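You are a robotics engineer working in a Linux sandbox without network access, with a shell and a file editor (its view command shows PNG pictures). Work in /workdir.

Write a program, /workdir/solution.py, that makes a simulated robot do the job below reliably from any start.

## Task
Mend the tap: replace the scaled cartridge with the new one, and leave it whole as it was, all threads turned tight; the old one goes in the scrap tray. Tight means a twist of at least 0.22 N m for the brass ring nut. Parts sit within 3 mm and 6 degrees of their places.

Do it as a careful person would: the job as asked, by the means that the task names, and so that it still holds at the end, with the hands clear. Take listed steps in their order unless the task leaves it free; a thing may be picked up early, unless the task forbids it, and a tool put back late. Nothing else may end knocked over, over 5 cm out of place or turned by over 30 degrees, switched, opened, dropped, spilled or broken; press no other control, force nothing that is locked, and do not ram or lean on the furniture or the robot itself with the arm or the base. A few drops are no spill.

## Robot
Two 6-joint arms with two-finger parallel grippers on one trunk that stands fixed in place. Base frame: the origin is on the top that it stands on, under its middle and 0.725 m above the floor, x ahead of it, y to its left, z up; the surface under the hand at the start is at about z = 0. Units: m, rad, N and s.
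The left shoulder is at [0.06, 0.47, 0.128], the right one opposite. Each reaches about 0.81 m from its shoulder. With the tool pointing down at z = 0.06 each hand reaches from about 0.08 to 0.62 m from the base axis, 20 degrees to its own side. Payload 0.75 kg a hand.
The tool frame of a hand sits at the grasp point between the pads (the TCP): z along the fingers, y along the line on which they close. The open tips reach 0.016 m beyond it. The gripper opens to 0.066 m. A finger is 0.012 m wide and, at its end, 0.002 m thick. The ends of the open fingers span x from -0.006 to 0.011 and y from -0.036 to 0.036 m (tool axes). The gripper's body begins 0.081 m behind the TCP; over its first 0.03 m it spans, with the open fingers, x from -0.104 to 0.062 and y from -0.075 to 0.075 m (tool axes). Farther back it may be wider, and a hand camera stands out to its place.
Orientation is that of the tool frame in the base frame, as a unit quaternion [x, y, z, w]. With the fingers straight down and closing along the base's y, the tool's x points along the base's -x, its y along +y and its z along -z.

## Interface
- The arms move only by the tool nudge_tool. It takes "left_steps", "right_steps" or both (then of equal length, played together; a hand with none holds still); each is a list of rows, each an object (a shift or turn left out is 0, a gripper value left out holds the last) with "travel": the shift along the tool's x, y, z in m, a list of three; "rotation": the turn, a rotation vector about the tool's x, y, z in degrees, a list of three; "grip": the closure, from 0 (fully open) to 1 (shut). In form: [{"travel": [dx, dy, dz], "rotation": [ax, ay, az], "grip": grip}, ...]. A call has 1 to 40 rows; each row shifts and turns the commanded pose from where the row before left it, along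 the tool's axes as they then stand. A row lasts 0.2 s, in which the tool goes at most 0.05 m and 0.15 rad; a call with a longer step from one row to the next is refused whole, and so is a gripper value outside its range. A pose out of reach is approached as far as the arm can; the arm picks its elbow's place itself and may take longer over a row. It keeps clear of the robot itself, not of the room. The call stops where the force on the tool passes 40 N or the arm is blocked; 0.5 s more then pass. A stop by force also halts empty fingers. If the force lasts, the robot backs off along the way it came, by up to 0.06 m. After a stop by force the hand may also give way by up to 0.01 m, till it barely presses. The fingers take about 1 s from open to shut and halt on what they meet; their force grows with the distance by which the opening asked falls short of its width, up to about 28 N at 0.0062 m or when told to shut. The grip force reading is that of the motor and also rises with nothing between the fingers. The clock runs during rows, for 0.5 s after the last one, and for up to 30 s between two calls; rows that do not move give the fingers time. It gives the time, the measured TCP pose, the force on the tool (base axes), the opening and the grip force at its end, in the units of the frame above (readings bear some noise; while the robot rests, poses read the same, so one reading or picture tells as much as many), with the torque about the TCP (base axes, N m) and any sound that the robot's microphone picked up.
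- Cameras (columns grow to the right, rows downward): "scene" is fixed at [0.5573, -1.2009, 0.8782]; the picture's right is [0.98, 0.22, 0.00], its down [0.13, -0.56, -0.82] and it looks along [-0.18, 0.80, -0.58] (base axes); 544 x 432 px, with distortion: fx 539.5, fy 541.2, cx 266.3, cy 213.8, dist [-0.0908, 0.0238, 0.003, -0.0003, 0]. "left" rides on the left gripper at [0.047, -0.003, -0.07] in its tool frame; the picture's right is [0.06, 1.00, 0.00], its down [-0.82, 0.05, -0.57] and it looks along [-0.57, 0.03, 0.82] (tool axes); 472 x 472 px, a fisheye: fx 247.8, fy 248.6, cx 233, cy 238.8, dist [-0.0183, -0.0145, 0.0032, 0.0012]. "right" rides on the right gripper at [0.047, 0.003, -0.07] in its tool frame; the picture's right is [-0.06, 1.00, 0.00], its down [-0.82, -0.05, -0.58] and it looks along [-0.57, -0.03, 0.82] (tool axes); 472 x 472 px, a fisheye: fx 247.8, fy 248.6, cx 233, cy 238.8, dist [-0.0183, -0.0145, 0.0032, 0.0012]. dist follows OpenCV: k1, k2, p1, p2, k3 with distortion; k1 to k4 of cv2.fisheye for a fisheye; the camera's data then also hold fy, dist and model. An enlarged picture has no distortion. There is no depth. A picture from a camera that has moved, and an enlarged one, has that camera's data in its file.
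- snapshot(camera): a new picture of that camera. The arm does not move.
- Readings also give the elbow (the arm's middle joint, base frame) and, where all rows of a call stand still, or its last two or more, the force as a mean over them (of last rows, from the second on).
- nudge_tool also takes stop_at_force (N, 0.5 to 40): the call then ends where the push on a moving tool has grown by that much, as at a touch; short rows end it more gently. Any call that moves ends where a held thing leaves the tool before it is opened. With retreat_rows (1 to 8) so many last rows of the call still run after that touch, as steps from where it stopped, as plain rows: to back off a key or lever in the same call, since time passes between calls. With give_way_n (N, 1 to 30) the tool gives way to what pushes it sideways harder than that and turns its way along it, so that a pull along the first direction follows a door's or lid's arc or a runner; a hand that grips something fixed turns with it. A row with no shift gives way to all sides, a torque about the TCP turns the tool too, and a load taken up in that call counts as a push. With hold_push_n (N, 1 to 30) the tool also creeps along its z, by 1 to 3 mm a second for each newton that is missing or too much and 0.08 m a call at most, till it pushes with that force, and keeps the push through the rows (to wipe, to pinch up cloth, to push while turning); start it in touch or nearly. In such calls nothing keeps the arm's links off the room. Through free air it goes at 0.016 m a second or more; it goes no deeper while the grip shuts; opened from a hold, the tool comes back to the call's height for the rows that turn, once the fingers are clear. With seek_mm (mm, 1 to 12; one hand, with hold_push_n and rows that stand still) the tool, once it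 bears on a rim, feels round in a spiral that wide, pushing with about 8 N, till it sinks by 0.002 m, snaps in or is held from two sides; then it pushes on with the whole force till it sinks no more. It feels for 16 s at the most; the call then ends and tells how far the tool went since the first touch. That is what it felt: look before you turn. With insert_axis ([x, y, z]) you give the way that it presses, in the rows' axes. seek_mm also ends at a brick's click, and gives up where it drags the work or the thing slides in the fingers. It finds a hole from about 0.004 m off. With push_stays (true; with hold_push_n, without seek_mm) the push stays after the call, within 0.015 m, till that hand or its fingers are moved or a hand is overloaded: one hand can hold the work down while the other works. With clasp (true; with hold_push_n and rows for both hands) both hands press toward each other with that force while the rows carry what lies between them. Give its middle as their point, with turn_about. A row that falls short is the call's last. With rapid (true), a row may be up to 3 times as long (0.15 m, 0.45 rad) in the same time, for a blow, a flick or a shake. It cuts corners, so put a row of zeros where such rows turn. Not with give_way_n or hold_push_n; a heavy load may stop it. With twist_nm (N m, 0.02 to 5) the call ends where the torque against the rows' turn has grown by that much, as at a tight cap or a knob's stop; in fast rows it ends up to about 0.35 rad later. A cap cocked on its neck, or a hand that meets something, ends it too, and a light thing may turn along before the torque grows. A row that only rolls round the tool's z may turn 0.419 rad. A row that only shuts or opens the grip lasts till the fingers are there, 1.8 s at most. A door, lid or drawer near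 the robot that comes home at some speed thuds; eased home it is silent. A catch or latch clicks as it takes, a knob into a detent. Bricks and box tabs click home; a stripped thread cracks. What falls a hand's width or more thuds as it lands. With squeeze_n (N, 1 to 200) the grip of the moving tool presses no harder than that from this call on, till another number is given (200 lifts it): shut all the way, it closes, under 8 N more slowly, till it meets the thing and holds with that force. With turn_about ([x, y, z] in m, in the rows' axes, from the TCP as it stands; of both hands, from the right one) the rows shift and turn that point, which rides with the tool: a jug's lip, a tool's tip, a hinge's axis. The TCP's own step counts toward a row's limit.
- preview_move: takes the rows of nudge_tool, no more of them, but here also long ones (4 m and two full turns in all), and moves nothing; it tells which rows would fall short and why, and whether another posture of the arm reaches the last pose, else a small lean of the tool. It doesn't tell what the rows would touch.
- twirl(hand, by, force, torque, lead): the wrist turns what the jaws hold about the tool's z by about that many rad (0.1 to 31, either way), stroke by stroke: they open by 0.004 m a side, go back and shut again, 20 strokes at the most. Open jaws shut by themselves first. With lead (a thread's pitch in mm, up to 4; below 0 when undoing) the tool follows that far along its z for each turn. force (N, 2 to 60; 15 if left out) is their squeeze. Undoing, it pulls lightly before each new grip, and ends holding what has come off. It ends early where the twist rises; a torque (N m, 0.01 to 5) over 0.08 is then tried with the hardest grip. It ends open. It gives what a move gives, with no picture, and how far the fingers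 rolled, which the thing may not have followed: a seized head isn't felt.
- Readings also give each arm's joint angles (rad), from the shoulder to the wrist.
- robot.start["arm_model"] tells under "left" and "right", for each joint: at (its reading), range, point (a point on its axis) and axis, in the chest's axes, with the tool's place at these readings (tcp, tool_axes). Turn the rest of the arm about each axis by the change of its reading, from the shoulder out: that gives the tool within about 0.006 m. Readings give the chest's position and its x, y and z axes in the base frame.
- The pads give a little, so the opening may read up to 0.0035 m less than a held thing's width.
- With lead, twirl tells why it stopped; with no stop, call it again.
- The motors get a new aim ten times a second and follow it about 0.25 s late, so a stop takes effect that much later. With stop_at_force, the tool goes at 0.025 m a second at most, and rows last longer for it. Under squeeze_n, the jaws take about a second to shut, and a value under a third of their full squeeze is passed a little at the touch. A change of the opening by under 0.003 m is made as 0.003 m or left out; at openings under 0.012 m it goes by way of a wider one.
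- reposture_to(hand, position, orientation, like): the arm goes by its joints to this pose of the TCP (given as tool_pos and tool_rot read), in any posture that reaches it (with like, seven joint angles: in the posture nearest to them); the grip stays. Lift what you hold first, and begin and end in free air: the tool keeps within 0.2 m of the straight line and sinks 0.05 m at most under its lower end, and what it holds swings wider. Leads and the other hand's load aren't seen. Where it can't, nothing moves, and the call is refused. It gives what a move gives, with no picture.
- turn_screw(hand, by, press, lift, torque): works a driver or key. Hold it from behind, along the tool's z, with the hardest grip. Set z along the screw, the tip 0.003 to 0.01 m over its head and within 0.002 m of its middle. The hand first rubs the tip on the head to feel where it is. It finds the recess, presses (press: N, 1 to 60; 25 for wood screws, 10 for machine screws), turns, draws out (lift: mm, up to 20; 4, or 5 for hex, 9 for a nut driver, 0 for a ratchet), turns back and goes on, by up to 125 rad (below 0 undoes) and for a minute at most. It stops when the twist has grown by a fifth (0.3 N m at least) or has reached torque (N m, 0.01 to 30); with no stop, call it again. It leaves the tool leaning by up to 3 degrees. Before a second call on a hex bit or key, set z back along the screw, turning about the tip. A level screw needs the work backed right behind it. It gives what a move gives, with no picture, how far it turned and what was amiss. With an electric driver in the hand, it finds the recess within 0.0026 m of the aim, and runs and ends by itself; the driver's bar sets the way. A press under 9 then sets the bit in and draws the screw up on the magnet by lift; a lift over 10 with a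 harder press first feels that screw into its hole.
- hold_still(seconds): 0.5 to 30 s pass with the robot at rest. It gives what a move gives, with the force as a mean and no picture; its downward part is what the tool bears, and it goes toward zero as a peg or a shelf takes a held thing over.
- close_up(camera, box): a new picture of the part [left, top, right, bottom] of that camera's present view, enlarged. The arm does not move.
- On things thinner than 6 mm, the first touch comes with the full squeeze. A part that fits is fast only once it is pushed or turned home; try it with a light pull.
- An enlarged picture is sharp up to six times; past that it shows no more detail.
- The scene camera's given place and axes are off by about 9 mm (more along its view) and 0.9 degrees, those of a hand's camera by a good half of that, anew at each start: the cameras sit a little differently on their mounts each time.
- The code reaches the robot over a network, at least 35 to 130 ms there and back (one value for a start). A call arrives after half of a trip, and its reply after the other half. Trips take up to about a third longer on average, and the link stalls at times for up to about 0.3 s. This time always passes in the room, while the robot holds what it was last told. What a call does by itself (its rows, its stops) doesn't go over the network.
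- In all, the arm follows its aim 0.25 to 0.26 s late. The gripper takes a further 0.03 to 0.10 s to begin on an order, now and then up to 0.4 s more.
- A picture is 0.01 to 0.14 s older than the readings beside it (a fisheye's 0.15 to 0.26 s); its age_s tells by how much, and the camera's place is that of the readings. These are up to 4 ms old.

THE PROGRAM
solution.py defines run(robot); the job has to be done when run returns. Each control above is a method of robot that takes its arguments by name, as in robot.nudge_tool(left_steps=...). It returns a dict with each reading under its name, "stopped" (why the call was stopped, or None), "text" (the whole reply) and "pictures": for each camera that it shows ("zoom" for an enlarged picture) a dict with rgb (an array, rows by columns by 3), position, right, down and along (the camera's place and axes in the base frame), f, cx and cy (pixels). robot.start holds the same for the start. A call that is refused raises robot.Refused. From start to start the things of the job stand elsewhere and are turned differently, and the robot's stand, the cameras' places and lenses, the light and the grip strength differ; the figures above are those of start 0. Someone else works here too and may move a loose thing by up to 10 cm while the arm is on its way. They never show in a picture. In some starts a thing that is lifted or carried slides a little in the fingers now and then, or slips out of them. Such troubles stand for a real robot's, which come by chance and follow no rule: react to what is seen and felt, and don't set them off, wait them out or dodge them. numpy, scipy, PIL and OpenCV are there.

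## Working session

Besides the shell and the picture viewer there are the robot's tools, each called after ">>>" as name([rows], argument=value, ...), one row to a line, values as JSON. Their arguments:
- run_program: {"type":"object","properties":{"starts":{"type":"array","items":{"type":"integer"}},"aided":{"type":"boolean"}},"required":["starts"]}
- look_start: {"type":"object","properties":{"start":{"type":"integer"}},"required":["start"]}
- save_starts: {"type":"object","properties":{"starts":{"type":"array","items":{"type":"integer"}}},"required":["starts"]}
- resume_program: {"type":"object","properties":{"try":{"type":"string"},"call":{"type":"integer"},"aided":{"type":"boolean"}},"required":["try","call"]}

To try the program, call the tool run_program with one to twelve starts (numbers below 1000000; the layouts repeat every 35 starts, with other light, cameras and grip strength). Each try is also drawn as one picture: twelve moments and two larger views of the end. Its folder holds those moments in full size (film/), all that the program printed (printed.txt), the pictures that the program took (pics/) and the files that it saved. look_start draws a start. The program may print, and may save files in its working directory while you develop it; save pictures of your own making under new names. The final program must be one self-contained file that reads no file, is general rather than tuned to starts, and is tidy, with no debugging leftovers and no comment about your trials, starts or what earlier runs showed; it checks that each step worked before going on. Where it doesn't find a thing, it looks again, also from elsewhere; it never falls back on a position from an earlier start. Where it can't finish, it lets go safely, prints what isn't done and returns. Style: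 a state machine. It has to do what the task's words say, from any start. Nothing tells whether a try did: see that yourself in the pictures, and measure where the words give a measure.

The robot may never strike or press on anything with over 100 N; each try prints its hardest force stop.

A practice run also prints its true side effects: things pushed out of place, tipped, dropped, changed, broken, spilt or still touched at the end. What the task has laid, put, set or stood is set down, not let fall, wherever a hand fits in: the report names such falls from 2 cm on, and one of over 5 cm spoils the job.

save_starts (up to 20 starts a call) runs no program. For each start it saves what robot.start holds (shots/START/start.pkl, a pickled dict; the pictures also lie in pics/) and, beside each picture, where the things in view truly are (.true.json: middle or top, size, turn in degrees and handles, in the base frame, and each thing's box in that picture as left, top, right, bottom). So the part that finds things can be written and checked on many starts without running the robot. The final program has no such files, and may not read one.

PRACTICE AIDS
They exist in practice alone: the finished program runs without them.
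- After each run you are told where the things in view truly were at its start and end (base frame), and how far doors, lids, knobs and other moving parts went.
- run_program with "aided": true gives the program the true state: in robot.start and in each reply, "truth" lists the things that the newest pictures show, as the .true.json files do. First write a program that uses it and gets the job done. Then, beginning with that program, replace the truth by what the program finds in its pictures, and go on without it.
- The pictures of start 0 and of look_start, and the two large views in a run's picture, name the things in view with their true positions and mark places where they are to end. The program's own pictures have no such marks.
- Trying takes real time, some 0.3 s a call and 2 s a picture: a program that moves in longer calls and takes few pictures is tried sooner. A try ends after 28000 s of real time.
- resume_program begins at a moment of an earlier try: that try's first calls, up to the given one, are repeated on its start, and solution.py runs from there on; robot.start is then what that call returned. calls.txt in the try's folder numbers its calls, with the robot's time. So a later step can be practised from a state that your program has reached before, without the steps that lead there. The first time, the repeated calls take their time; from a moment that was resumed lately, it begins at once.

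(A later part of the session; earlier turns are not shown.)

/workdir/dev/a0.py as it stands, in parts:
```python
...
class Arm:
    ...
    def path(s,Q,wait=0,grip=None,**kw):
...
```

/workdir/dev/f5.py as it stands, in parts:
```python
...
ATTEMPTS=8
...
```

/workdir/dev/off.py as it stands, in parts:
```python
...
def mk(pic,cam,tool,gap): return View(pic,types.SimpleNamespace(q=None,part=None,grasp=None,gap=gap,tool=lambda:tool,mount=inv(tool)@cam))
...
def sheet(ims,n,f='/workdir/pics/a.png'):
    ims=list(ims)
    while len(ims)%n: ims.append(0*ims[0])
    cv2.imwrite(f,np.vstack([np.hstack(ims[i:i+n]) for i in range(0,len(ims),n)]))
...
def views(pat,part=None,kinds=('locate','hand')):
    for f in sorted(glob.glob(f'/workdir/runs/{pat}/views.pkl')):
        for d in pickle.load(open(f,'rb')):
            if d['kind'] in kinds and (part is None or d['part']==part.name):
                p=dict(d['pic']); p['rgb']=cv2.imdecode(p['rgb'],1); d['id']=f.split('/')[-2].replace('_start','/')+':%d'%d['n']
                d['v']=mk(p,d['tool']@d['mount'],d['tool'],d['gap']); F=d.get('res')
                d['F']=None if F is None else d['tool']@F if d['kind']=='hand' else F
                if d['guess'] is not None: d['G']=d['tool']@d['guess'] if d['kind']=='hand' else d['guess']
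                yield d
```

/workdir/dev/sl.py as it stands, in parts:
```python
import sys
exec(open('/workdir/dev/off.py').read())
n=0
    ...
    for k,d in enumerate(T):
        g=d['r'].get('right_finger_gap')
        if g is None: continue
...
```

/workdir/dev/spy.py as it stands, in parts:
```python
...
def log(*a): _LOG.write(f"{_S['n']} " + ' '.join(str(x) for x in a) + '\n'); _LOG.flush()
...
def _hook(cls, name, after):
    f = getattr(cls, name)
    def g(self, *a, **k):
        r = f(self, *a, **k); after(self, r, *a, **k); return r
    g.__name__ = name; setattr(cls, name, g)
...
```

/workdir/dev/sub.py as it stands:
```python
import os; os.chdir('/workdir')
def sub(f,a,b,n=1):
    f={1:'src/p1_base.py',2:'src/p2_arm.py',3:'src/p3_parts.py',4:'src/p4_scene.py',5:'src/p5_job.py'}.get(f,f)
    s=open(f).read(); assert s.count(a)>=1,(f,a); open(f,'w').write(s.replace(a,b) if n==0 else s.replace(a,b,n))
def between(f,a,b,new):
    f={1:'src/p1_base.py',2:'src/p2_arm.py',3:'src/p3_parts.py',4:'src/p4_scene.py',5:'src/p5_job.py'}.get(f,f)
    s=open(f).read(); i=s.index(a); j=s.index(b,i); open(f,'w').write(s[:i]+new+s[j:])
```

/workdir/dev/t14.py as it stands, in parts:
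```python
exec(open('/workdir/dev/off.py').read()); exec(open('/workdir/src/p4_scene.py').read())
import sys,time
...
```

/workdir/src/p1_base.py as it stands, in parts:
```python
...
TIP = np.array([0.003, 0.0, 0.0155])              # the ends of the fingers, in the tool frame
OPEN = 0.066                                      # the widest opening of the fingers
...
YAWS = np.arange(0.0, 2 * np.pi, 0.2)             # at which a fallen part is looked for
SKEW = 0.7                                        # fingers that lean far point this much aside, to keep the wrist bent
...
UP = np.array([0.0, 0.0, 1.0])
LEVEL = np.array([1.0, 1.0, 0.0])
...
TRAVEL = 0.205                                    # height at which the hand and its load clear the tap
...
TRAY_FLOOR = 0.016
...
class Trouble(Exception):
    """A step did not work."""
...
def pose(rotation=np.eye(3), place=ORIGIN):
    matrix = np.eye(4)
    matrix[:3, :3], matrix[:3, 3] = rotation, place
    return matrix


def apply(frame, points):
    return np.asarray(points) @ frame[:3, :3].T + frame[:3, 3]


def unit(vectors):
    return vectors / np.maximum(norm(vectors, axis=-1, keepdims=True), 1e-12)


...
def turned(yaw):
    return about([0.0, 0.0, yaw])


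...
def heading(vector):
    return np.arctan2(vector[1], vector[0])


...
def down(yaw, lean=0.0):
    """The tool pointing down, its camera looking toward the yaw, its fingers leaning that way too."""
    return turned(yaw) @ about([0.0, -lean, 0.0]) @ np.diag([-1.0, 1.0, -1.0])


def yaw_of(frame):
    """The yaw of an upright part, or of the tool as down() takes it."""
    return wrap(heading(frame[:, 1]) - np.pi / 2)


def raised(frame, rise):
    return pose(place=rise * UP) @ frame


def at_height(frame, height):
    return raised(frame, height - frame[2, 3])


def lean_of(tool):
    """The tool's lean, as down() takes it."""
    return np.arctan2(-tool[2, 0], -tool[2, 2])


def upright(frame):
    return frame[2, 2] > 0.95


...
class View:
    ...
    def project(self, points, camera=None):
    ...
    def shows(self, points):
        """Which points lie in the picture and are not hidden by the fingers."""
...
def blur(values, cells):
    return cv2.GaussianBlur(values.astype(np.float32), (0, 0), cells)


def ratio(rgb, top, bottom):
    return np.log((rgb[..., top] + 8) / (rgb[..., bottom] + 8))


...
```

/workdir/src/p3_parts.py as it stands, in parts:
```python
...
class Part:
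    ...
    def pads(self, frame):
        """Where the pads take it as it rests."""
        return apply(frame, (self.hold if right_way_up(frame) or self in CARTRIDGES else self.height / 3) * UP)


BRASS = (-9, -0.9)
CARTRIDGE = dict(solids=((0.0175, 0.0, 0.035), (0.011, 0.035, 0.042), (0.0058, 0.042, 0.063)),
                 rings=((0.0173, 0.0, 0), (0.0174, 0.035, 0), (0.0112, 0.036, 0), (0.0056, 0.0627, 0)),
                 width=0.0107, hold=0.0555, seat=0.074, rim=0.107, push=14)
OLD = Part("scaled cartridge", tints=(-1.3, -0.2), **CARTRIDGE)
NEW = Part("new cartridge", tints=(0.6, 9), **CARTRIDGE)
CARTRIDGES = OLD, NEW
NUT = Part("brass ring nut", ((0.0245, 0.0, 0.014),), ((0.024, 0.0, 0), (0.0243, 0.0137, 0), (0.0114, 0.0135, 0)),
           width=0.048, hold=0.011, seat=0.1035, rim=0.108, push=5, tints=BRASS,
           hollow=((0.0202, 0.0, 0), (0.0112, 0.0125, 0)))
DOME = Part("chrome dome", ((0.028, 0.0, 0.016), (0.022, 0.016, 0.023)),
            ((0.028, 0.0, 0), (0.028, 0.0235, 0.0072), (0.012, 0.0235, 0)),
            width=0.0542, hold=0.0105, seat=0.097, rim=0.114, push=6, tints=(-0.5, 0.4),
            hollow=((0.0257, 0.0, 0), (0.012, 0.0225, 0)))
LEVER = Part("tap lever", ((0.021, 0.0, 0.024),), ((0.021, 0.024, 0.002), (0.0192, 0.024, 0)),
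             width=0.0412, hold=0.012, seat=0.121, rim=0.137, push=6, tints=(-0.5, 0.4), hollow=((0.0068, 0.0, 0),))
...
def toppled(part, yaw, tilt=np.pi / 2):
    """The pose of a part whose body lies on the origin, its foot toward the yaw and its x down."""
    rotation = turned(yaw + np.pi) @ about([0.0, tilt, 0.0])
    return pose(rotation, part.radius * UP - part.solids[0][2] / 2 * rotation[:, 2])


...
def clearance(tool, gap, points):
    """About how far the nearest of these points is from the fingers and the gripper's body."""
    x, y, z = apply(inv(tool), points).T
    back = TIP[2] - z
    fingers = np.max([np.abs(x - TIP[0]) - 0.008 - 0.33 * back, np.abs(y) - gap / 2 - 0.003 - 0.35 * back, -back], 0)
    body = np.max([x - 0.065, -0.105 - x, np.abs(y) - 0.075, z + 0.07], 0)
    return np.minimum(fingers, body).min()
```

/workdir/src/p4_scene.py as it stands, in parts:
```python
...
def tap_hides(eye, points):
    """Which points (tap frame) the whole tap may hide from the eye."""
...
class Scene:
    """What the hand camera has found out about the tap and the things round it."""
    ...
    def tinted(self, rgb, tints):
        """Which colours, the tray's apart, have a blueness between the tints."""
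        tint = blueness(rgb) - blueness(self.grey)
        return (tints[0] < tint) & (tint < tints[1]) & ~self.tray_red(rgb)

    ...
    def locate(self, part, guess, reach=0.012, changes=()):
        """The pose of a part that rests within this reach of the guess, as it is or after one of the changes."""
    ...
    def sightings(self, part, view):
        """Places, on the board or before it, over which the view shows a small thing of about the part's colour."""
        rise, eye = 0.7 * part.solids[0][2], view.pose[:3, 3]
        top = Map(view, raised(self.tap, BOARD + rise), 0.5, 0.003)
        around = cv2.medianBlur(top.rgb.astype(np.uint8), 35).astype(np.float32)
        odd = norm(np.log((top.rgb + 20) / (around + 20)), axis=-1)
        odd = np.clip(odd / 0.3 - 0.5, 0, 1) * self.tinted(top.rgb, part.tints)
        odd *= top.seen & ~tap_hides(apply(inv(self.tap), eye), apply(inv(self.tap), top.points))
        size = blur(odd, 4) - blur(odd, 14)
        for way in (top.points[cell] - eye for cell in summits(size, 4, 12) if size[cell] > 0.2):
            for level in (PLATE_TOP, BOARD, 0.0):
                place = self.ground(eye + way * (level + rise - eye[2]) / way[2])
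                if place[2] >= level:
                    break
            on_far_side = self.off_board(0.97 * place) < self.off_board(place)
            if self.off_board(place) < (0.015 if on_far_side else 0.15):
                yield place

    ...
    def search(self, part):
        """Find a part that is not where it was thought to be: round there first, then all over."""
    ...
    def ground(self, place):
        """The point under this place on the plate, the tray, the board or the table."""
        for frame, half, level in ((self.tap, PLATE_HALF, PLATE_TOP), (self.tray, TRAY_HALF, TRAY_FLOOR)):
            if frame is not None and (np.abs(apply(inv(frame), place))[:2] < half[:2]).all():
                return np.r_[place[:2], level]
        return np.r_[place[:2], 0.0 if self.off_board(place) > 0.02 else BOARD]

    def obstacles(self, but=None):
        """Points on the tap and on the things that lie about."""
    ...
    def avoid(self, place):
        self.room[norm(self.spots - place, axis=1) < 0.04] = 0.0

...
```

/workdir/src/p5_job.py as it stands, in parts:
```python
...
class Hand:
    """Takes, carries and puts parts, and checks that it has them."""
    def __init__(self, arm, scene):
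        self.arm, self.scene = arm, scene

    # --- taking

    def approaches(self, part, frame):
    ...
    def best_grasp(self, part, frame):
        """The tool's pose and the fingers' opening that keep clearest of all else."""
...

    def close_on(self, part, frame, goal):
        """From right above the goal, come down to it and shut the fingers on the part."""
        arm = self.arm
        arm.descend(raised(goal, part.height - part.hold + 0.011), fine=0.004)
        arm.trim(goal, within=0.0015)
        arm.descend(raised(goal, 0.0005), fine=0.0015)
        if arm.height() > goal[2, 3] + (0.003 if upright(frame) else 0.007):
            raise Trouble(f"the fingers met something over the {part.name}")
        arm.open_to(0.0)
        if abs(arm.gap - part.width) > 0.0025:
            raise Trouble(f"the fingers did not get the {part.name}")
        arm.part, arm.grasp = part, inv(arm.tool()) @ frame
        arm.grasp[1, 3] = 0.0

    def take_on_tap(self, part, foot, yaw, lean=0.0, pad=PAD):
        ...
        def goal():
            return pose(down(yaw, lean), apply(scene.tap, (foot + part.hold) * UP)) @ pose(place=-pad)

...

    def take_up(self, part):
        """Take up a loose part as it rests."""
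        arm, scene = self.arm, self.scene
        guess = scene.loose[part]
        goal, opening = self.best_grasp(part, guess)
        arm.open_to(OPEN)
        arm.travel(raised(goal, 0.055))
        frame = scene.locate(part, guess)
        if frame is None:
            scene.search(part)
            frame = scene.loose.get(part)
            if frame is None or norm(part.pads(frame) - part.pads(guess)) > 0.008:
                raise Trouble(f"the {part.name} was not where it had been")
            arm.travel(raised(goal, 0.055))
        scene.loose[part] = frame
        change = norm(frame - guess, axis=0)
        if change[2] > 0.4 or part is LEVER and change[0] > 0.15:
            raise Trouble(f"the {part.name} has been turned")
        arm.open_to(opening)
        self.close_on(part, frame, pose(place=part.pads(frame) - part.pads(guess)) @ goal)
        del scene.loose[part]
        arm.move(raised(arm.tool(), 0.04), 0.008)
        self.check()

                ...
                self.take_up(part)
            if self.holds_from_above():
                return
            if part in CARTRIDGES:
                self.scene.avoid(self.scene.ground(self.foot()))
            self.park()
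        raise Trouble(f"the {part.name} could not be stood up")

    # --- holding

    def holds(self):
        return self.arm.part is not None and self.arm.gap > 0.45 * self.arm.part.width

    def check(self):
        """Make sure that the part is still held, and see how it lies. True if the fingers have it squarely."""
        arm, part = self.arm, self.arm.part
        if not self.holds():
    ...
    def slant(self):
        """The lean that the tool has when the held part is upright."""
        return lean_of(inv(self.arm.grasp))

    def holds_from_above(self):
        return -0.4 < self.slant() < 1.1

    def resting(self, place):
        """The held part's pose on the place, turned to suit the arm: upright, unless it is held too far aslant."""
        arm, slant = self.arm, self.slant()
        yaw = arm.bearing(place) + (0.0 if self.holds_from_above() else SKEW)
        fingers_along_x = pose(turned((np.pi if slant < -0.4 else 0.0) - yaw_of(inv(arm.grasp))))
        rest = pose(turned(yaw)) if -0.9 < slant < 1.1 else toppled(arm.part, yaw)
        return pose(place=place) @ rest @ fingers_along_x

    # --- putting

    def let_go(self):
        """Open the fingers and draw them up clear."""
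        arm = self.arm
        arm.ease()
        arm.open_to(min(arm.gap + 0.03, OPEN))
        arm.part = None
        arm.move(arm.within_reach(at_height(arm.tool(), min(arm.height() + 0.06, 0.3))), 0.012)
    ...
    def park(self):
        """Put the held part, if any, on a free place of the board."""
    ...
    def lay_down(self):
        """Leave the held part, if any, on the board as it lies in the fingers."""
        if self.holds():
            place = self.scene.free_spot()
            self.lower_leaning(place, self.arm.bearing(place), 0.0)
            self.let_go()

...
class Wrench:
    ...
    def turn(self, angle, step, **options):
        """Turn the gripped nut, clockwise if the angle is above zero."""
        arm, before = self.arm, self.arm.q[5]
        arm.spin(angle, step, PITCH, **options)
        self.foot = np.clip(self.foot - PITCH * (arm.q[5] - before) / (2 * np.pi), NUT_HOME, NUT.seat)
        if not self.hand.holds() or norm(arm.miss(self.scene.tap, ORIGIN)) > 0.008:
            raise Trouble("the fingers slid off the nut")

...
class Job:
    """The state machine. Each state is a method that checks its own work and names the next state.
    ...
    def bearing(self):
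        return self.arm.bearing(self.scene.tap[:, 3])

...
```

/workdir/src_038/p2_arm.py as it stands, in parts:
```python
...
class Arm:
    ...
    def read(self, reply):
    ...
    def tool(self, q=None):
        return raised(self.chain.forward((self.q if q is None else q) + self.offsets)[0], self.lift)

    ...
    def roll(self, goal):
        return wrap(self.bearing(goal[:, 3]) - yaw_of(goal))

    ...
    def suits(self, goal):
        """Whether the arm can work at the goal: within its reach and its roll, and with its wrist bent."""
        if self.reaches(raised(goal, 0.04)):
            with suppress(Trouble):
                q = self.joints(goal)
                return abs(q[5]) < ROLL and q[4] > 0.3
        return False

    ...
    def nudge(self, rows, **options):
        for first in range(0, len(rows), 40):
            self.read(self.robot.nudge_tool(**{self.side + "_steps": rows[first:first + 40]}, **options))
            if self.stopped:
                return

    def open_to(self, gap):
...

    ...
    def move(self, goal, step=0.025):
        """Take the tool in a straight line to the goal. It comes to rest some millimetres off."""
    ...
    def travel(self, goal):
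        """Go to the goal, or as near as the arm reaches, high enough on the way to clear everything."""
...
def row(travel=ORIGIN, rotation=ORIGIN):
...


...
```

View /workdir/pics/a.png

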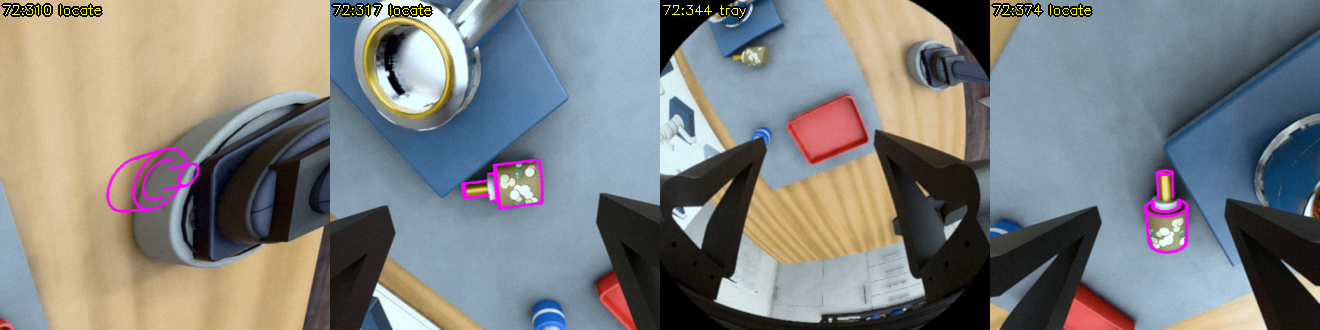

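```bash
cd /workdir && cp -r src src_040 && cat > /tmp/e.py <<'E'
exec(open('/workdir/dev/sub.py').read())
sub(5,'''    def close_on(self, part, frame, goal):
''','''    def body_grasp(self, part, frame):
        """The same for a toppled cartridge whose stem cannot be got at: across its body, or from end to end."""
        points, yaw = self.scene.obstacles(part), heading(frame[:, 2])
        holds = [(apply(frame, 0.012 * UP) - 0.002 * UP, 0.045), (apply(frame, 0.021 * UP) + 0.009 * UP, 0.054)] * 2
        grasps = [(pose(down(yaw + quarter * np.pi / 2, lean), tips) @ pose(place=-TIP), opening)
                  for lean in (0.0, 0.25, -0.25, 0.5) for quarter, (tips, opening) in enumerate(holds)]
        return max(grasps, key=lambda grasp: (self.arm.suits(grasp[0]), min(clearance(*grasp, points), 0.006)))

    def close_on(self, part, frame, goal, widths=None):
''')
sub(5,'''        if abs(arm.gap - part.width) > 0.0025:
            raise Trouble(f"the fingers did not get the {part.name}")
        arm.part, arm.grasp = part, inv(arm.tool()) @ frame
        arm.grasp[1, 3] = 0.0
''','''        least, most = widths or (part.width - 0.0025, part.width + 0.0025)
        if not least < arm.gap < most:
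            raise Trouble(f"the fingers did not get the {part.name}")
        arm.part, arm.grasp = part, inv(arm.tool()) @ frame
        arm.grasp[1, 3] = (inv(goal) @ frame)[1, 3]
''')
between(5,'    def take_up(self, part):','    # --- holding','''    def take_up(self, part, goal, opening, widths=None):
        """Take up a loose part as it rests, with the tool at about the goal."""
        arm, scene = self.arm, self.scene
        guess = scene.loose[part]
        arm.open_to(OPEN)
        arm.travel(raised(goal, 0.055))
        frame = scene.locate(part, guess)
        if frame is None:
            scene.search(part)
            frame = scene.loose.get(part)
            if frame is None or norm(part.pads(frame) - part.pads(guess)) > 0.008:
                raise Trouble(f"the {part.name} was not where it had been")
            arm.travel(raised(goal, 0.055))
        scene.loose[part] = frame
        change = norm(frame - guess, axis=0)
        if change[2] > 0.4 or part is LEVER and change[0] > 0.15:
            raise Trouble(f"the {part.name} has been turned")
        arm.open_to(opening)
        self.close_on(part, frame, pose(place=part.pads(frame) - part.pads(guess)) @ goal, widths)
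        del scene.loose[part]
        arm.move(raised(arm.tool(), 0.04), 0.008)
        self.check()

    def take_up_toppled(self, part):
        """Take up a toppled cartridge by its stem or, where that is hemmed in, move it into the open.

        Each time that one of the two fails, the other has its turn."""
        scene, frame = self.scene, self.scene.loose[part]
        by_stem = self.best_grasp(part, frame)
        self.fumbles += 1
        if (clearance(*by_stem, scene.obstacles(part)) > 0) == self.fumbles % 2:
            self.take_up(part, *by_stem)
            if not self.holds_from_above():
                scene.avoid(scene.ground(frame[:3, 3]))
        else:
            self.take_up(part, *self.body_grasp(part, frame), widths=(0.028, 0.046))
            self.lay_down()
        self.fumbles = 0

    def pick_up(self, part):
        """Get a loose part into the fingers from above. One that has fallen over is stood up first."""
        for _ in range(5):
            if self.arm.part is None:
                frame = self.scene.loose[part]
                if part in CARTRIDGES and not upright(frame):
                    self.take_up_toppled(part)
                else:
                    self.take_up(part, *self.best_grasp(part, frame))
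            if self.holds() and self.holds_from_above():
                return
            self.park()
        raise Trouble(f"the {part.name} could not be stood up")

''')
E
python3 /tmp/e.py; grep -n "grasp\[1, 3\]\|def lay_down" -A6 src/p5_job.py | head -40
```

```text
78:        arm.grasp[1, 3] = (inv(goal) @ frame)[1, 3]
79-
80-    def take_on_tap(self, part, foot, yaw, lean=0.0, pad=PAD):
81-        """Shut the fingers on a part of the tap whose foot is at this height."""
82-        arm, scene = self.arm, self.scene
83-
84-        def goal():
--
272:    def lay_down(self):
273-        """Leave the held part, if any, on the board as it lies in the fingers."""
274-        if self.holds():
275-            place = self.scene.free_spot()
276-            self.lower_leaning(place, self.arm.bearing(place), 0.0)
277-            self.let_go()
278-
```

```bash
cd /workdir && cat > /tmp/e.py <<'E'
exec(open('/workdir/dev/sub.py').read())
sub(5,"for lean in (0.0, 0.25, -0.25, 0.5)","for lean in (0.0, 0.25, -0.25)")
between(5,'    def take_up_toppled(self, part):','    # --- holding','''    def take_up_toppled(self, part, frame):
        """Take up a toppled cartridge by its stem or, where that is hemmed in, by its body; after a miss, the other."""
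        by_stem = self.best_grasp(part, frame)
        hemmed_in = clearance(*by_stem, self.scene.obstacles(part)) < 0
        by_body, self.missed = hemmed_in != self.missed, not self.missed
        if by_body:
            self.take_up(part, *self.body_grasp(part, frame), widths=(0.028, 0.046))
        else:
            self.take_up(part, *by_stem)
        self.missed = False
        if not self.holds_from_above():
            self.scene.avoid(self.scene.ground(frame[:3, 3]))

    def pick_up(self, part):
        """Get a loose part into the fingers from above. One that has fallen over is stood up first."""
        for _ in range(4):
            if self.arm.part is None:
                frame = self.scene.loose.get(part)
                if frame is None:
                    raise Trouble(f"the {part.name} has fallen back into the tap")
                if part in CARTRIDGES and not upright(frame):
                    self.take_up_toppled(part, frame)
                else:
                    self.take_up(part, *self.best_grasp(part, frame))
            if self.holds_from_above():
                return
            self.park()
        raise Trouble(f"the {part.name} could not be stood up")

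''')
sub(5,'''        self.arm, self.scene = arm, scene

    # --- taking''','''        self.arm, self.scene = arm, scene
        self.missed = False       # whether the first choice of grasp on a toppled cartridge has just failed

    # --- taking''')
sub(5,'''        return lean_of(inv(self.arm.grasp))
''','''        axis = self.arm.grasp[:3, 2]
        return np.arctan2(np.copysign(norm(axis[:2]), -axis[0]), -axis[2])
''')
between(5,'        arm, slant = self.arm, self.slant()','    # --- putting','''        arm, tool = self.arm, inv(self.arm.grasp)
        skew, fingers = (0.0, yaw_of(tool)) if self.holds_from_above() else (SKEW, heading(tool[:, 2]))
        yaw = arm.bearing(place) + skew
        rest = pose(turned(yaw)) if -0.9 < self.slant() < 1.1 else toppled(arm.part, yaw)
        return pose(place=place) @ rest @ pose(turned(-fingers))

''')
E
python3 /tmp/e.py; cat dev/f5.py; cat > dev/f7.py <<'E'
# test: cartridges dropped on the way, near the plate's edge; ends after NEW is in
_rng=np.random.default_rng(); _left={OLD:2,NEW:2}; _pick=Hand.pick_up
def _pk(self,part):
    _pick(self,part); a,s=self.arm,self.scene; log('=== HELD',part.name)
    if _left.get(part):
        _left[part]-=1; k=_rng.uniform(.04,.11); way=turned(_rng.uniform(-.6,.2))@unit((s.tray-s.tap)[:3,3]*LEVEL)
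        goal=self.resting(s.tap[:3,3]+k*way)@inv(a.grasp)
        a.travel(at_height(goal,TRAVEL)); a.open_to(a.gap+.006); a.nudge([row()]*2); a.open_to(0.); log('=== DROP',round(k,2)); raise Trouble('injected')
Hand.pick_up=_pk; ATTEMPTS=8
Job.screw_nut_on=lambda self: None
_hook(Hand,'body_grasp',lambda self,r,part,frame: log('=== BODY',r[1],round(1000*clearance(*r,self.scene.obstacles(part)),1),'stem',round(1000*clearance(*self.best_grasp(part,frame),self.scene.obstacles(part)),1)))
E
tools/mk dev/f7.py
```

```text
# fault injection: cartridges slip out, at the lift or on the way; the job ends once the new one is in
_rng=np.random.default_rng(); _follow=Arm.follow; _plan={OLD:list(_rng.permutation(['lift','way'])),NEW:[_rng.choice(['lift','way'])]}
def _f(self,path):
    job,part=_S['job'],self.part
    if _plan.get(part) and job.hand.holds() and part not in job.scene.fitted and len(path)>4 and job.hand.holds_from_above():
        way=self.tool(path[-1])[:3,3]-self.tool()[:3,3]; kind='way' if norm(way[:2])>.08 else 'lift' if way[2]>.025 else None
        if kind==_plan[part][-1] and (kind=='way' or _S['n']-_S['n0']<32):
            _plan[part].pop(); _follow(self,path[:max(1,int(len(path)*_rng.uniform(.3,1)))])
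            self.open_to(self.gap+.015); self.nudge([row()]*3); self.open_to(0.0); log('=== DROP',part.name,kind,apply(inv(job.scene.tap),self.tool()[:3,3])*1000)
            self.stopped='injected'; return
    _follow(self,path)
Arm.follow=_f
_hook(Hand,'close_on',lambda self,r,*a: _S.update(n0=_S['n']))
ATTEMPTS=8
Job.screw_nut_on=lambda self: None
```

>>> run_program(starts=[72,79,80,81,83], aided=true)

```text
start 72: the program ran to its end; ended at 1399 s after 829 calls; force stops 0; side effects: mixtap worn was dropped, not set down; picture: runs/041_start72/film.png
truly, at the start (base frame, m): mixer tap body middle [0.255, -0.222, 0.06], turned -92.0 degrees; new cartridge middle [0.365, 0.022, 0.044], turned -145.0 degrees; chrome dome middle [0.286, -0.223, 0.109], turned -92.0 degrees; tap lever middle [0.259, -0.222, 0.133], turned -92.0 degrees; scrap tray top [0.238, 0.063, 0.016], turned -87.0 degrees; plumbing board middle [0.301, -0.184, 0.006], turned -87.0 degrees; tap leaflet middle [0.587, -0.138, 0.133], turned -89.0 degrees
truly, at the end (base frame, m): mixer tap body middle [0.255, -0.222, 0.06], turned -92.0 degrees; new cartridge middle [0.365, 0.022, 0.044], turned -145.0 degrees; brass ring nut middle [0.331, -0.465, 0.019], turned -166.0 degrees; chrome dome middle [0.377, -0.37, 0.024], turned -119.0 degrees; tap lever middle [0.249, -0.394, 0.024], turned -68.0 degrees; scaled cartridge middle [0.267, -0.155, 0.074], turned -113.0 degrees; scrap tray top [0.238, 0.063, 0.016], turned -87.0 degrees; plumbing board middle [0.301, -0.184, 0.006], turned -87.0 degrees; scrap tray middle [0.238, 0.063, 0.025], turned -87.0 degrees; tap leaflet middle [0.587, -0.138, 0.133], turned -89.0 degrees
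Not done: the step 'scrap old cartridge' and all after it, because injected.

start 79: the program ran to its end; ended at 1182 s after 711 calls; force stops 0; side effects: none; picture: runs/041_start79/film.png
truly, at the start (base frame, m): mixer tap body middle [0.253, -0.25, 0.06], turned -103.0 degrees; new cartridge middle [0.297, -0.114, 0.044], turned -52.0 degrees; chrome dome middle [0.284, -0.257, 0.109], turned -103.0 degrees; tap lever middle [0.258, -0.251, 0.133], turned -103.0 degrees; scrap tray top [0.261, 0.066, 0.016], turned -88.0 degrees; plumbing board middle [0.32, -0.182, 0.006], turned -88.0 degrees
truly, at the end (base frame, m): mixer tap body middle [0.253, -0.25, 0.06], turned -103.0 degrees; new cartridge middle [0.296, -0.113, 0.044], turned -52.0 degrees; brass ring nut middle [0.362, -0.463, 0.019], turned -177.0 degrees; chrome dome middle [0.402, -0.365, 0.024], turned -125.0 degrees; tap lever middle [0.254, -0.423, 0.024], turned -80.0 degrees; scaled cartridge middle [0.383, -0.08, 0.044], turned -90.0 degrees; scrap tray top [0.261, 0.066, 0.016], turned -88.0 degrees; plumbing board middle [0.32, -0.182, 0.006], turned -88.0 degrees; tap leaflet middle [0.595, -0.15, 0.133], turned -90.0 degrees; scrap tray middle [0.261, 0.066, 0.025], turned -88.0 degrees
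Not done: the step 'scrap old cartridge' and all after it, because the scaled cartridge was not where it had been.

start 80: the program ran to its end; ended at 1066 s after 742 calls; force stops 0; side effects: none; picture: runs/041_start80/film.png
truly, at the start (base frame, m): mixer tap body middle [0.287, -0.265, 0.06], turned -64.0 degrees; new cartridge middle [0.378, -0.065, 0.044], turned -159.0 degrees; chrome dome middle [0.316, -0.252, 0.109], turned -64.0 degrees; tap lever middle [0.291, -0.263, 0.133], turned -64.0 degrees; scrap tray top [0.236, 0.077, 0.016], turned -87.0 degrees; plumbing board middle [0.3, -0.17, 0.006], turned -87.0 degrees
truly, at the end (base frame, m): mixer tap body middle [0.287, -0.266, 0.06], turned -64.0 degrees; new cartridge middle [0.315, -0.252, 0.106], turned -73.0 degrees; brass ring nut middle [0.201, -0.063, 0.019], turned -65.0 degrees; chrome dome middle [0.381, -0.398, 0.024], turned -91.0 degrees; tap lever middle [0.257, -0.429, 0.024], turned -77.0 degrees; scaled cartridge middle [0.238, 0.074, 0.048], turned -51.0 degrees; scrap tray top [0.236, 0.077, 0.016], turned -87.0 degrees; plumbing board middle [0.3, -0.17, 0.006], turned -87.0 degrees; tap leaflet middle [0.597, -0.119, 0.133], turned -89.0 degrees; scrap tray middle [0.236, 0.077, 0.025], turned -87.0 degrees
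The tap is mended, and the scaled cartridge is in the scrap tray.

start 81: the program ran to its end; ended at 1500 s after 930 calls; force stops 0; side effects: none; picture: runs/041_start81/film.png
truly, at the start (base frame, m): mixer tap body middle [0.233, -0.312, 0.06], turned -40.0 degrees; new cartridge middle [0.259, -0.093, 0.044], turned 173.0 degrees; chrome dome middle [0.254, -0.287, 0.109], turned -40.0 degrees; tap lever middle [0.236, -0.308, 0.133], turned -40.0 degrees; scrap tray top [0.1, -0.123, 0.016], turned -46.0 degrees; utility room door lever middle [0.416, 0.479, 0.296], turned to -0.0 degrees (shut 0.0, open 40.0); utility room door middle [0.613, 0.69, 0.274], turned to 88.0 degrees (shut 0.0, open 100.0); plumbing board middle [0.31, -0.267, 0.006], turned -46.0 degrees; scrap tray middle [0.1, -0.123, 0.025], turned -46.0 degrees
truly, at the end (base frame, m): mixer tap body middle [0.233, -0.312, 0.06], turned -40.0 degrees; new cartridge middle [0.253, -0.288, 0.106], turned 97.0 degrees; brass ring nut middle [0.409, -0.237, 0.019], turned -76.0 degrees; chrome dome middle [0.401, -0.346, 0.024], turned -61.0 degrees; tap lever middle [0.309, -0.428, 0.024], turned -81.0 degrees; scaled cartridge middle [0.1, -0.125, 0.048], turned -67.0 degrees; scrap tray top [0.1, -0.123, 0.016], turned -46.0 degrees; utility room door lever middle [0.416, 0.479, 0.296], turned to -0.0 degrees (shut 0.0, open 40.0); plumbing board middle [0.31, -0.267, 0.006], turned -46.0 degrees; scrap tray middle [0.1, -0.123, 0.025], turned -46.0 degrees; utility room door middle [0.613, 0.69, 0.274], turned to 88.0 degrees (shut 0.0, open 100.0); tap leaflet middle [0.506, -0.039, 0.133], turned -51.0 degrees
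truly, parts that move: utility room door lever turns from 0 (shut) to 40 (open) degrees: -0 at the start, -0 to -0 on the way, -0 at the end; utility room door turns from 0 (shut) to 100 (open) degrees: 88 at the start, 88 to 88 on the way, 88 at the end
The tap is mended, and the scaled cartridge is in the scrap tray.

start 83: the program ran to its end; ended at 1086 s after 715 calls; force stops 0; side effects: mixtap worn was dropped, not set down; mixtap cartridge was dropped, not set down; picture: runs/041_start83/film.png
truly, at the start (base frame, m): mixer tap body middle [0.356, -0.282, 0.06], turned -97.0 degrees; new cartridge middle [0.283, -0.133, 0.044], turned -124.0 degrees; chrome dome middle [0.387, -0.285, 0.109], turned -97.0 degrees; tap lever middle [0.36, -0.282, 0.133], turned -97.0 degrees; scrap tray top [0.135, -0.115, 0.016], turned -50.0 degrees; utility room door lever middle [0.416, 0.479, 0.296], turned to -0.0 degrees (shut 0.0, open 40.0); utility room door middle [0.613, 0.69, 0.274], turned to 88.0 degrees (shut 0.0, open 100.0); plumbing board middle [0.333, -0.276, 0.006], turned -50.0 degrees
truly, at the end (base frame, m): mixer tap body middle [0.356, -0.282, 0.06], turned -97.0 degrees; new cartridge middle [0.387, -0.286, 0.106], turned -79.0 degrees; brass ring nut middle [0.523, -0.362, 0.019], turned -151.0 degrees; chrome dome middle [0.454, -0.443, 0.024], turned -123.0 degrees; tap lever middle [0.322, -0.444, 0.024], turned -85.0 degrees; scaled cartridge middle [0.136, -0.116, 0.048], turned 152.0 degrees; scrap tray top [0.134, -0.115, 0.016], turned -50.0 degrees; utility room door lever middle [0.416, 0.479, 0.296], turned to -0.0 degrees (shut 0.0, open 40.0); plumbing board middle [0.332, -0.276, 0.006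], turned -50.0 degrees; tap leaflet middle [0.503, -0.017, 0.133], turned -47.0 degrees; scrap tray middle [0.134, -0.115, 0.025], turned -50.0 degrees; utility room door middle [0.613, 0.69, 0.274], turned to 88.0 degrees (shut 0.0, open 100.0)
truly, parts that move: utility room door lever turns from 0 (shut) to 40 (open) degrees: -0 at the start, -0 to -0 on the way, -0 at the end; utility room door turns from 0 (shut) to 100 (open) degrees: 88 at the start, 88 to 88 on the way, 88 at the end
The tap is mended, and the scaled cartridge is in the scrap tray.
```

```bash
cd /workdir; cat > /tmp/f.awk <<'E'
/===|TROUBLE/ && !/injected/ {if(last) print "   " last; last=""; print; next}
/locate (OLD|NEW)/ {last=$0}
E
for s in 72 79; do echo "== $s"; tools/lc 041 $s 280 2000 | awk -f /tmp/f.awk | cut -c1-100 | sed 's/TROUBLE//; s/locate//' | head -40; done; for s in 80 81 83; do echo "== $s"; tools/lc 041 $s 280 2000 | grep -E "BODY|TROUBLE" | grep -v injected | cut -c1-90; done
```

```text
== 72
300 === HELD OLD 
304 === DROP 0.06 
   (39x) 389  OLD None 0.23 TRUE at [-3.2 63.8 74.] tilt 0 
389  the OLD was not found gap 0.066 
   413  OLD [0.4 12.1 109.7] 0.45 err [-0.8 -78.8 52.4] tilt 58/0 
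429  the fingers did not get the OLD gap 0.0 
437 === BODY 0.054 -7.2 stem 12.2 
   (43x) 532  OLD None 0.21 TRUE at [-3.2 64.2 74.] tilt 0 
532  the OLD was not found gap 0.066 
   (29x) 605  OLD None 0.21 TRUE at [-3.2 64.4 74.] tilt 0 
605  the OLD was not found gap 0.066 
   642  OLD [-15.6 29.7 121.8] 0.47 err [0.4 -61.8 45.5] tilt 94/0 
642  the OLD was not where it had been gap 0.066 
   (46x) 749  OLD None 0.25 TRUE at [-3.1 64.3 74.] tilt 0 
749  the OLD was not found gap 0.066 
   800  OLD [-4. 64.1 41.5] 0.88 err [-0.8 -0.1 -1.] tilt 0/0 
818 === HELD OLD 
823 === DROP 0.07 
== 79
295 === HELD OLD 
300 === DROP 0.08 
   (2x) 521  OLD None 0.41 
525  the OLD was not found gap 0.0656 
   561  OLD [-3.5 4.2 105.5] 0.49 err [-95.2 -189.6 86.3] tilt 38/0 
576  the fingers did not get the OLD gap 0.0 
584 === BODY 0.054 -6.0 stem 13.2 
   601  OLD [-6.5 19.5 109.3] 0.49 err [-97.2 -183.1 81.4] tilt 59/0 
601  the OLD was not where it had been gap 0.066 
   613  OLD [-2. -2.6 107.3] 0.45 err [-95.8 -199.5 85.9] tilt 44/0 
627  the fingers did not get the OLD gap 0.0 
635 === BODY 0.054 -5.6 stem 22.1 
   652  OLD [-6.6 19.8 109.9] 0.53 err [-97.6 -183.3 81.6] tilt 60/0 
652  the OLD was not where it had been gap 0.066 
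   664  OLD [-10.2 5.9 108.4] 0.42 err [-103.5 -195.3 80.5] tilt 59/0 
680  the fingers did not get the OLD gap 0.0 
688 === BODY 0.054 -7.8 stem 11.7 
   705  OLD [-17. 11.5 110.] 0.55 err [-98.7 -183.6 82.9] tilt 57/0 
705  the OLD was not where it had been gap 0.066 
== 80
== 81
516 TROUBLE stopped in row 6: the held thing left the tool gap 0.0 
539 === BODY 0.045 40.6 stem 45.4 
== 83
```

```bash
cd /workdir && tools/lc 041 79 300 525 | cut -c1-100 | grep -v "touch\|tray"; tools/vw 041 72:315,317,320,322,413,642 79:561,705
```

```text
300 === DROP 0.08 
300 TROUBLE injected gap 0.0 
309 locate OLD [15. 94.3 29.2] 0.58 err [0.2 -0.6 1.3] tilt 88/90 
311 locate OLD [15.2 94.4 28.3] 0.61 err [0.3 -0.5 0.3] tilt 88/90 
317 locate OLD [15.1 94.4 28.7] 0.67 err [0.2 -0.5 0.3] tilt 89/90 
360 locate OLD [133.6 40.6 28.8] 0.77 err [0.2 -0.3 -0.3] tilt 90/90 
365 locate OLD [133.1 40.5 25.8] 0.64 err [0. -0.3 -1.7] tilt 87/90 
407 locate OLD [98.3 158.6 26.9] 0.67 err [0.7 -0.9 -0.] tilt 86/90 
412 locate OLD [98.6 158.5 28.1] 0.66 err [0.9 -1.1 0.3] tilt 88/90 
453 locate OLD [107. 117.7 11.8] 0.9 err [1. -1.6 -0.7] tilt 0/0 
(2x) 461 locate OLD None 0.26 TRUE at [55.9 195.6 44.] tilt 0 
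466 locate OLD [-68.4 -199.1 29.9] 0.46 err [-213.7 -385.6 -14.4] tilt 91/0 
(18x) 516 locate OLD None 0.42 
517 locate OLD [-73.7 -235.2 29.] 0.4 
(2x) 521 locate OLD None 0.41 
525 TROUBLE the OLD was not found gap 0.0656 
```

View /workdir/pics/a.png

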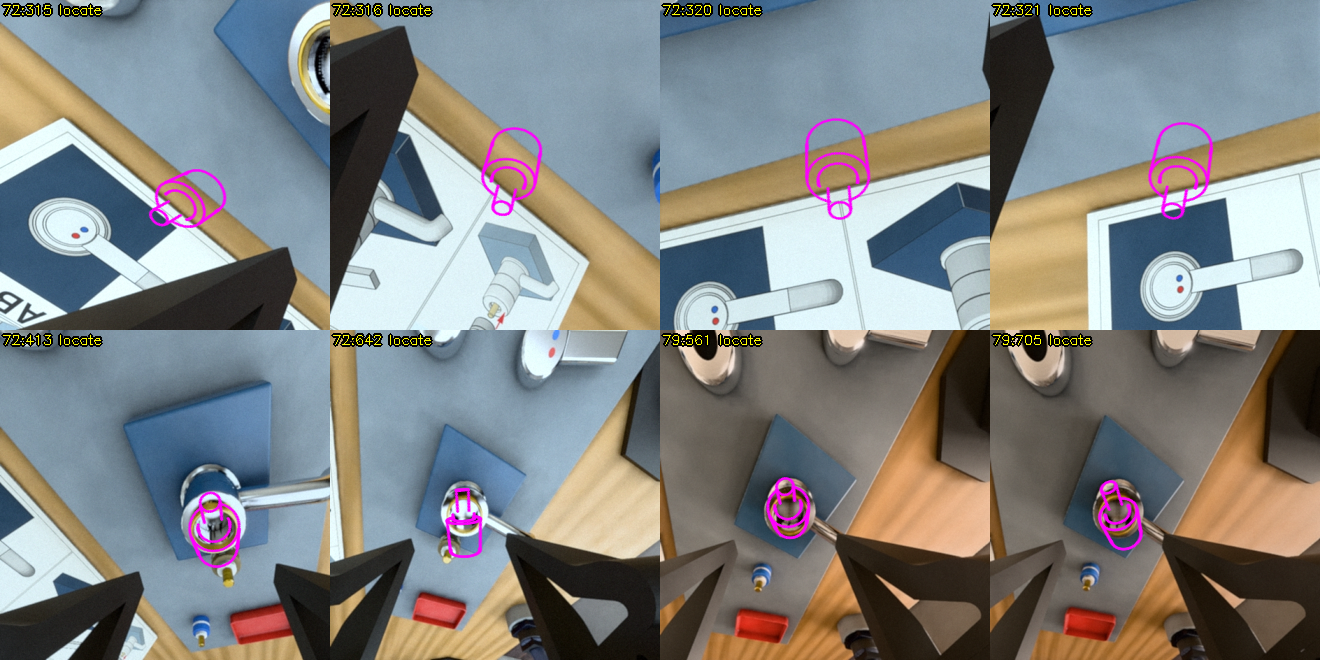

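```bash
cd /workdir; ls runs/041_start79/pics | sed -n '1,4p;60,62p'; ls runs/041_start79/pics | wc -l; ls runs/037_start61/ runs/036_start46; sed -n '30,33p' runs/041_start79/calls.txt | cut -c1-150; grep -l sightings dev/*.py
```

```text
000_left.json
000_left.png
000_right.json
000_right.png
152_zoom.png
156_zoom.json
156_zoom.png
308
runs/036_start46:
calls.txt
film
film.png
log.txt
pics
printed.txt
solution.py
trace.pkl
views.pkl

runs/037_start61/:
calls.txt
film
film.png
log.txt
pics
printed.txt
solution.py
trace.pkl
views.pkl
30 46.0 s close_up
31 50.5 s nudge_tool
32 50.6 s snapshot
33 53.9 s nudge_tool
```

```bash
cd /workdir && cat > dev/mkwide.py <<'E'
# collects wide snapshots with truth of loose parts -> /tmp/wide.pkl
exec(open('/workdir/dev/off.py').read())
import os,sys
out=[]
for f in sorted(glob.glob('/workdir/runs/0[34]*/trace.pkl')):
    D=os.path.dirname(f)
    T=pickle.load(open(f,'rb'))
    if not isinstance(T,tuple) or T[1] is None: continue
    T,W=T; V=pickle.load(open(D+'/views.pkl','rb')); V=[v for v in V if v.get('grey') is not None]
    if not V: continue
    pics=sorted(glob.glob(D+'/pics/*.png')); pics=[p for p in pics if not os.path.basename(p).startswith('000_')]
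    calls=[d for d in T if d['name'] in ('snapshot','close_up')]
    if len(pics)!=len(calls): print(D,len(pics),len(calls))
    tool=None; known={}; k=0; held=False
    for d in T:
        if 'tool' in d: tool,gap=d['tool'],d['r']['right_finger_gap']
        if d['name'] not in ('snapshot','close_up'): continue
        now={t['name']:t for t in d.get('truth') or [] if 'centre' in t}; known.update(now)
        k+=1
        if k>len(pics): break
        if d['name']=='snapshot' and d['n']>27 and gap>.06 and pics[k-1].endswith('right.png'):
            out.append(dict(id=D.split('/')[-1].replace('_start','/')+':%d'%d['n'],f=pics[k-1],tool=tool,gap=gap,mount=V[0]['mount'],grey=V[0]['grey'],W=W,tap=d['tap'],now=now,known=dict(known)))
pickle.dump(out,open('/tmp/wide.pkl','wb')); print(len(out))
E
python3 dev/mkwide.py | tail -22; ls runs/041_start79/pics/*.png | xargs -n1 basename | sed -n '1,8p;150,154p' | xargs; cat runs/041_start79/pics/000_right.json | tr -d ' \n' | cut -c1-400
```

```text
1759
000_left.png 000_right.png 000_scene.png 002_right.png 004_right.png 005_zoom.png 008_zoom.png 011_zoom.png 759_zoom.png 760_zoom.png 763_zoom.png 764_zoom.png 765_zoom.png
{"position":[0.2889,-0.4333,0.4076],"right":[0.0604,0.9982,-0.0002],"down":[0.827,-0.0499,0.5599],"along":[0.5588,-0.034,-0.8286],"f":247.8,"cx":233.0,"cy":238.8,"fy":248.6,"dist":[-0.0183,-0.0145,0.0032,0.0012],"model":"fisheye","age_s":0.217}
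```

```bash
cd /workdir && cat > dev/t15.py <<'E'
exec(open('/workdir/dev/off.py').read()); exec(open('/workdir/src/p4_scene.py').read())
import sys,collections
part={'O':OLD,'C':NEW,'N':NUT,'D':DOME,'L':LEVER}[sys.argv[1]]; R=collections.OrderedDict(); extra=[]; ims=[]
for d in pickle.load(open('/tmp/wide.pkl','rb')):
    t=d['now'].get(part.name); b=d['known'].get('plumbing board'); tr=d['known'].get('scrap tray')
    if not(t and b and tr) or t['centre'][2]>.09: continue
    c=apply(d['W'],t['centre']); key=(d['id'].split(':')[0],tuple(np.round(c*50).astype(int).tolist()),round(t.get('tilt',0),-1))
    if len(R.get(key,[]))>=int(sys.argv[2]): continue
    p=json.load(open(d['f'][:-3]+'json')); p['rgb']=cv2.imread(d['f'])[...,::-1]; v=mk(p,d['tool']@d['mount'],d['tool'],d['gap'])
    P=c+np.array([[0,0,0],[.02,0,0],[-.02,0,0],[0,.02,0],[0,-.02,0]])
    if not v.shows(P).all() or tap_hides(apply(inv(d['tap']),v.pose[:3,3]),apply(inv(d['tap']),P))[0] or norm(c-v.pose[:3,3])>.42: continue
    sc=Scene(None); sc.grey=d['grey']; sc.tap=d['tap']
    sc.board=apply(d['W']@pose(turned(np.radians(b['yaw'])),b['centre']),[[-.328,-.14,0],[.328,-.14,0],[.328,.14,0],[-.328,.14,0]])[:,:2].astype(np.float32)
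    sc.tray=at_height(d['W']@pose(turned(np.radians(tr['yaw']+90*(tr['size'][0]>tr['size'][1]))),tr['centre']),TRAY_FLOOR)
    S=list(sc.sightings(part,v)); hit=[norm((s-c)[:2])<(.05 if part is LEVER else .03) for s in S]
    R.setdefault(key,[]).append(any(hit)); extra.append(len(S)-any(hit))
    if not any(hit) and R[key].count(False)==2 and len(ims)<24:
        u=v.project(c).astype(int); im=cv2.copyMakeBorder(p['rgb'][...,::-1].copy(),50,50,50,50,0)[u[1]:u[1]+100,u[0]:u[0]+100]; im=cv2.resize(im,(160,160)); cv2.putText(im,d['id'],(2,12),0,.4,(0,255,255)); ims.append(im)
A=np.concatenate(list(R.values())); print(part.name,'views',len(A),'hit %.2f'%A.mean(),'false/view %.2f'%np.mean(extra),'poses',len(R))
print(' '.join(f"{k[0]}@{k[2]:.0f}:{sum(v)}/{len(v)}" for k,v in R.items() if np.mean(v)<.5 and len(v)>1))
if ims and len(sys.argv)>3: sheet(ims,8)
E
export OMP_NUM_THREADS=1 OPENBLAS_NUM_THREADS=1; python3 dev/t15.py O 8 p & (for p in C N D L; do python3 dev/t15.py $p 3; done); wait
```

```text
scaled cartridge views 176 hit 0.46 false/view 1.85 poses 62
035/45@0:0/2 035/46@70:1/8 036/50@0:1/4 037/57@0:0/4 037/59@0:0/4 037/61@90:0/8 040/72@90:3/8 041/72@0:0/8 041/79@0:0/8 041/80@0:0/8 041/81@90:1/4 041/83@0:1/8
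new cartridge views 246 hit 0.89 false/view 0.74 poses 89
034/0@0:0/3 036/50@0:1/3 036/54@0:1/3 037/59@0:1/3 040/68@0:1/3 041/80@0:1/3 041/80@0:0/2
brass ring nut views 50 hit 0.92 false/view 1.20 poses 24

chrome dome views 72 hit 0.65 false/view 1.22 poses 31
033/28@0:0/3 033/28@0:0/2 034/34@180:0/2 034/34@0:0/2 035/46@0:1/3 036/46@0:1/3 040/72@0:0/3 041/72@0:1/3 041/79@0:1/3
tap lever views 120 hit 0.71 false/view 0.75 poses 50
033/28@0:0/3 034/34@0:0/2 035/43@0:1/3 038/75@0:1/3 039/62@180:1/3 039/62@0:1/3 039/64@130:0/3 039/66@50:1/3 041/72@0:1/3 041/81@0:0/3
```

View /workdir/pics/a.png

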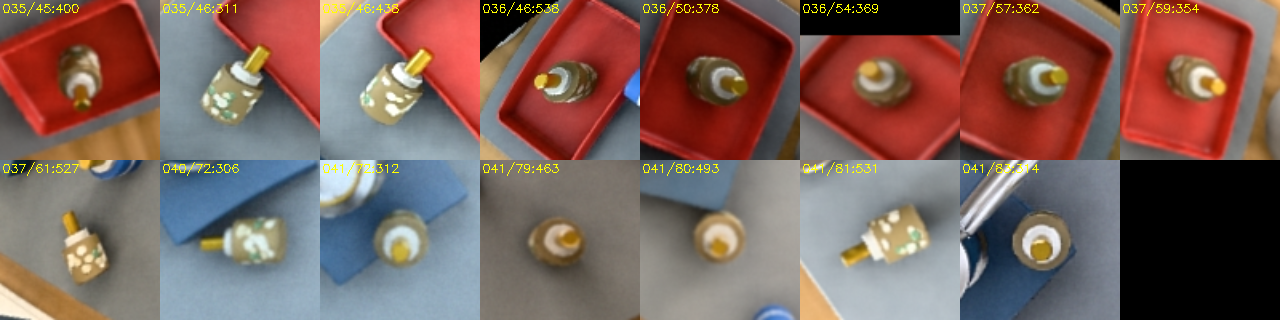

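```bash
cd /workdir && cat > /tmp/e.py <<'E'
exec(open('/workdir/dev/sub.py').read())
sub(4,"odd = np.clip(odd / 0.3 - 0.5, 0, 1) * self.tinted(top.rgb, part.tints)","odd = np.clip(odd / 0.25 - 0.5, 0, 1) * self.tinted(top.rgb, NOT_BLUE if part is OLD else part.tints)")
sub(4,"size = blur(odd, 4) - blur(odd, 14)","size = blobs(odd, 4)")
sub(3,"BRASS = (-9, -0.9)\n","BRASS = (-9, -0.9)\nNOT_BLUE = (-9, 0.2)\n")
sub(1,'''def ratio(rgb''','''def blobs(values, cells):
    """By how much a map, blurred over so many cells, stands out from the highest pair of opposite neighbours."""
    values = blur(values, cells)
    shifts = np.round(3.5 * cells * np.array([[np.cos(yaw), np.sin(yaw)] for yaw in YAWS[YAWS < np.pi]])).astype(int)
    return values - np.max([np.roll(values, shift, (0, 1)) + np.roll(values, -shift, (0, 1)) for shift in shifts], 0) / 2


def ratio(rgb''')
E
python3 /tmp/e.py; export OMP_NUM_THREADS=1 OPENBLAS_NUM_THREADS=1; (python3 dev/t15.py O 8 p; python3 dev/t15.py L 3) & (for p in C N D; do python3 dev/t15.py $p 3; done); wait
```

```text
scaled cartridge views 176 hit 0.84 false/view 1.39 poses 62
037/61@90:1/8 041/81@90:0/4 041/83@0:3/8
new cartridge views 246 hit 0.96 false/view 0.59 poses 89
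034/0@0:0/3
tap lever views 120 hit 0.42 false/view 1.47 poses 50
030/28@0:0/3 032/0@160:1/3 032/28@0:0/3 033/28@0:0/3 034/12@90:0/3 034/34@0:0/2 034/9@90:0/3 035/46@0:1/3 036/46@0:0/3 036/55@0:0/3 037/55@0:0/2 037/61@0:0/3 038/75@0:1/3 039/62@180:0/3 039/62@180:0/2 039/62@90:1/3 039/64@130:0/3 039/66@0:1/3 039/66@50:1/3 040/73@0:1/3 041/72@0:1/3 041/79@0:1/3 041/81@0:1/3
brass ring nut views 50 hit 0.92 false/view 0.90 poses 24

chrome dome views 72 hit 0.82 false/view 1.56 poses 31
033/28@0:0/3 034/34@180:0/2 034/34@0:0/2
```

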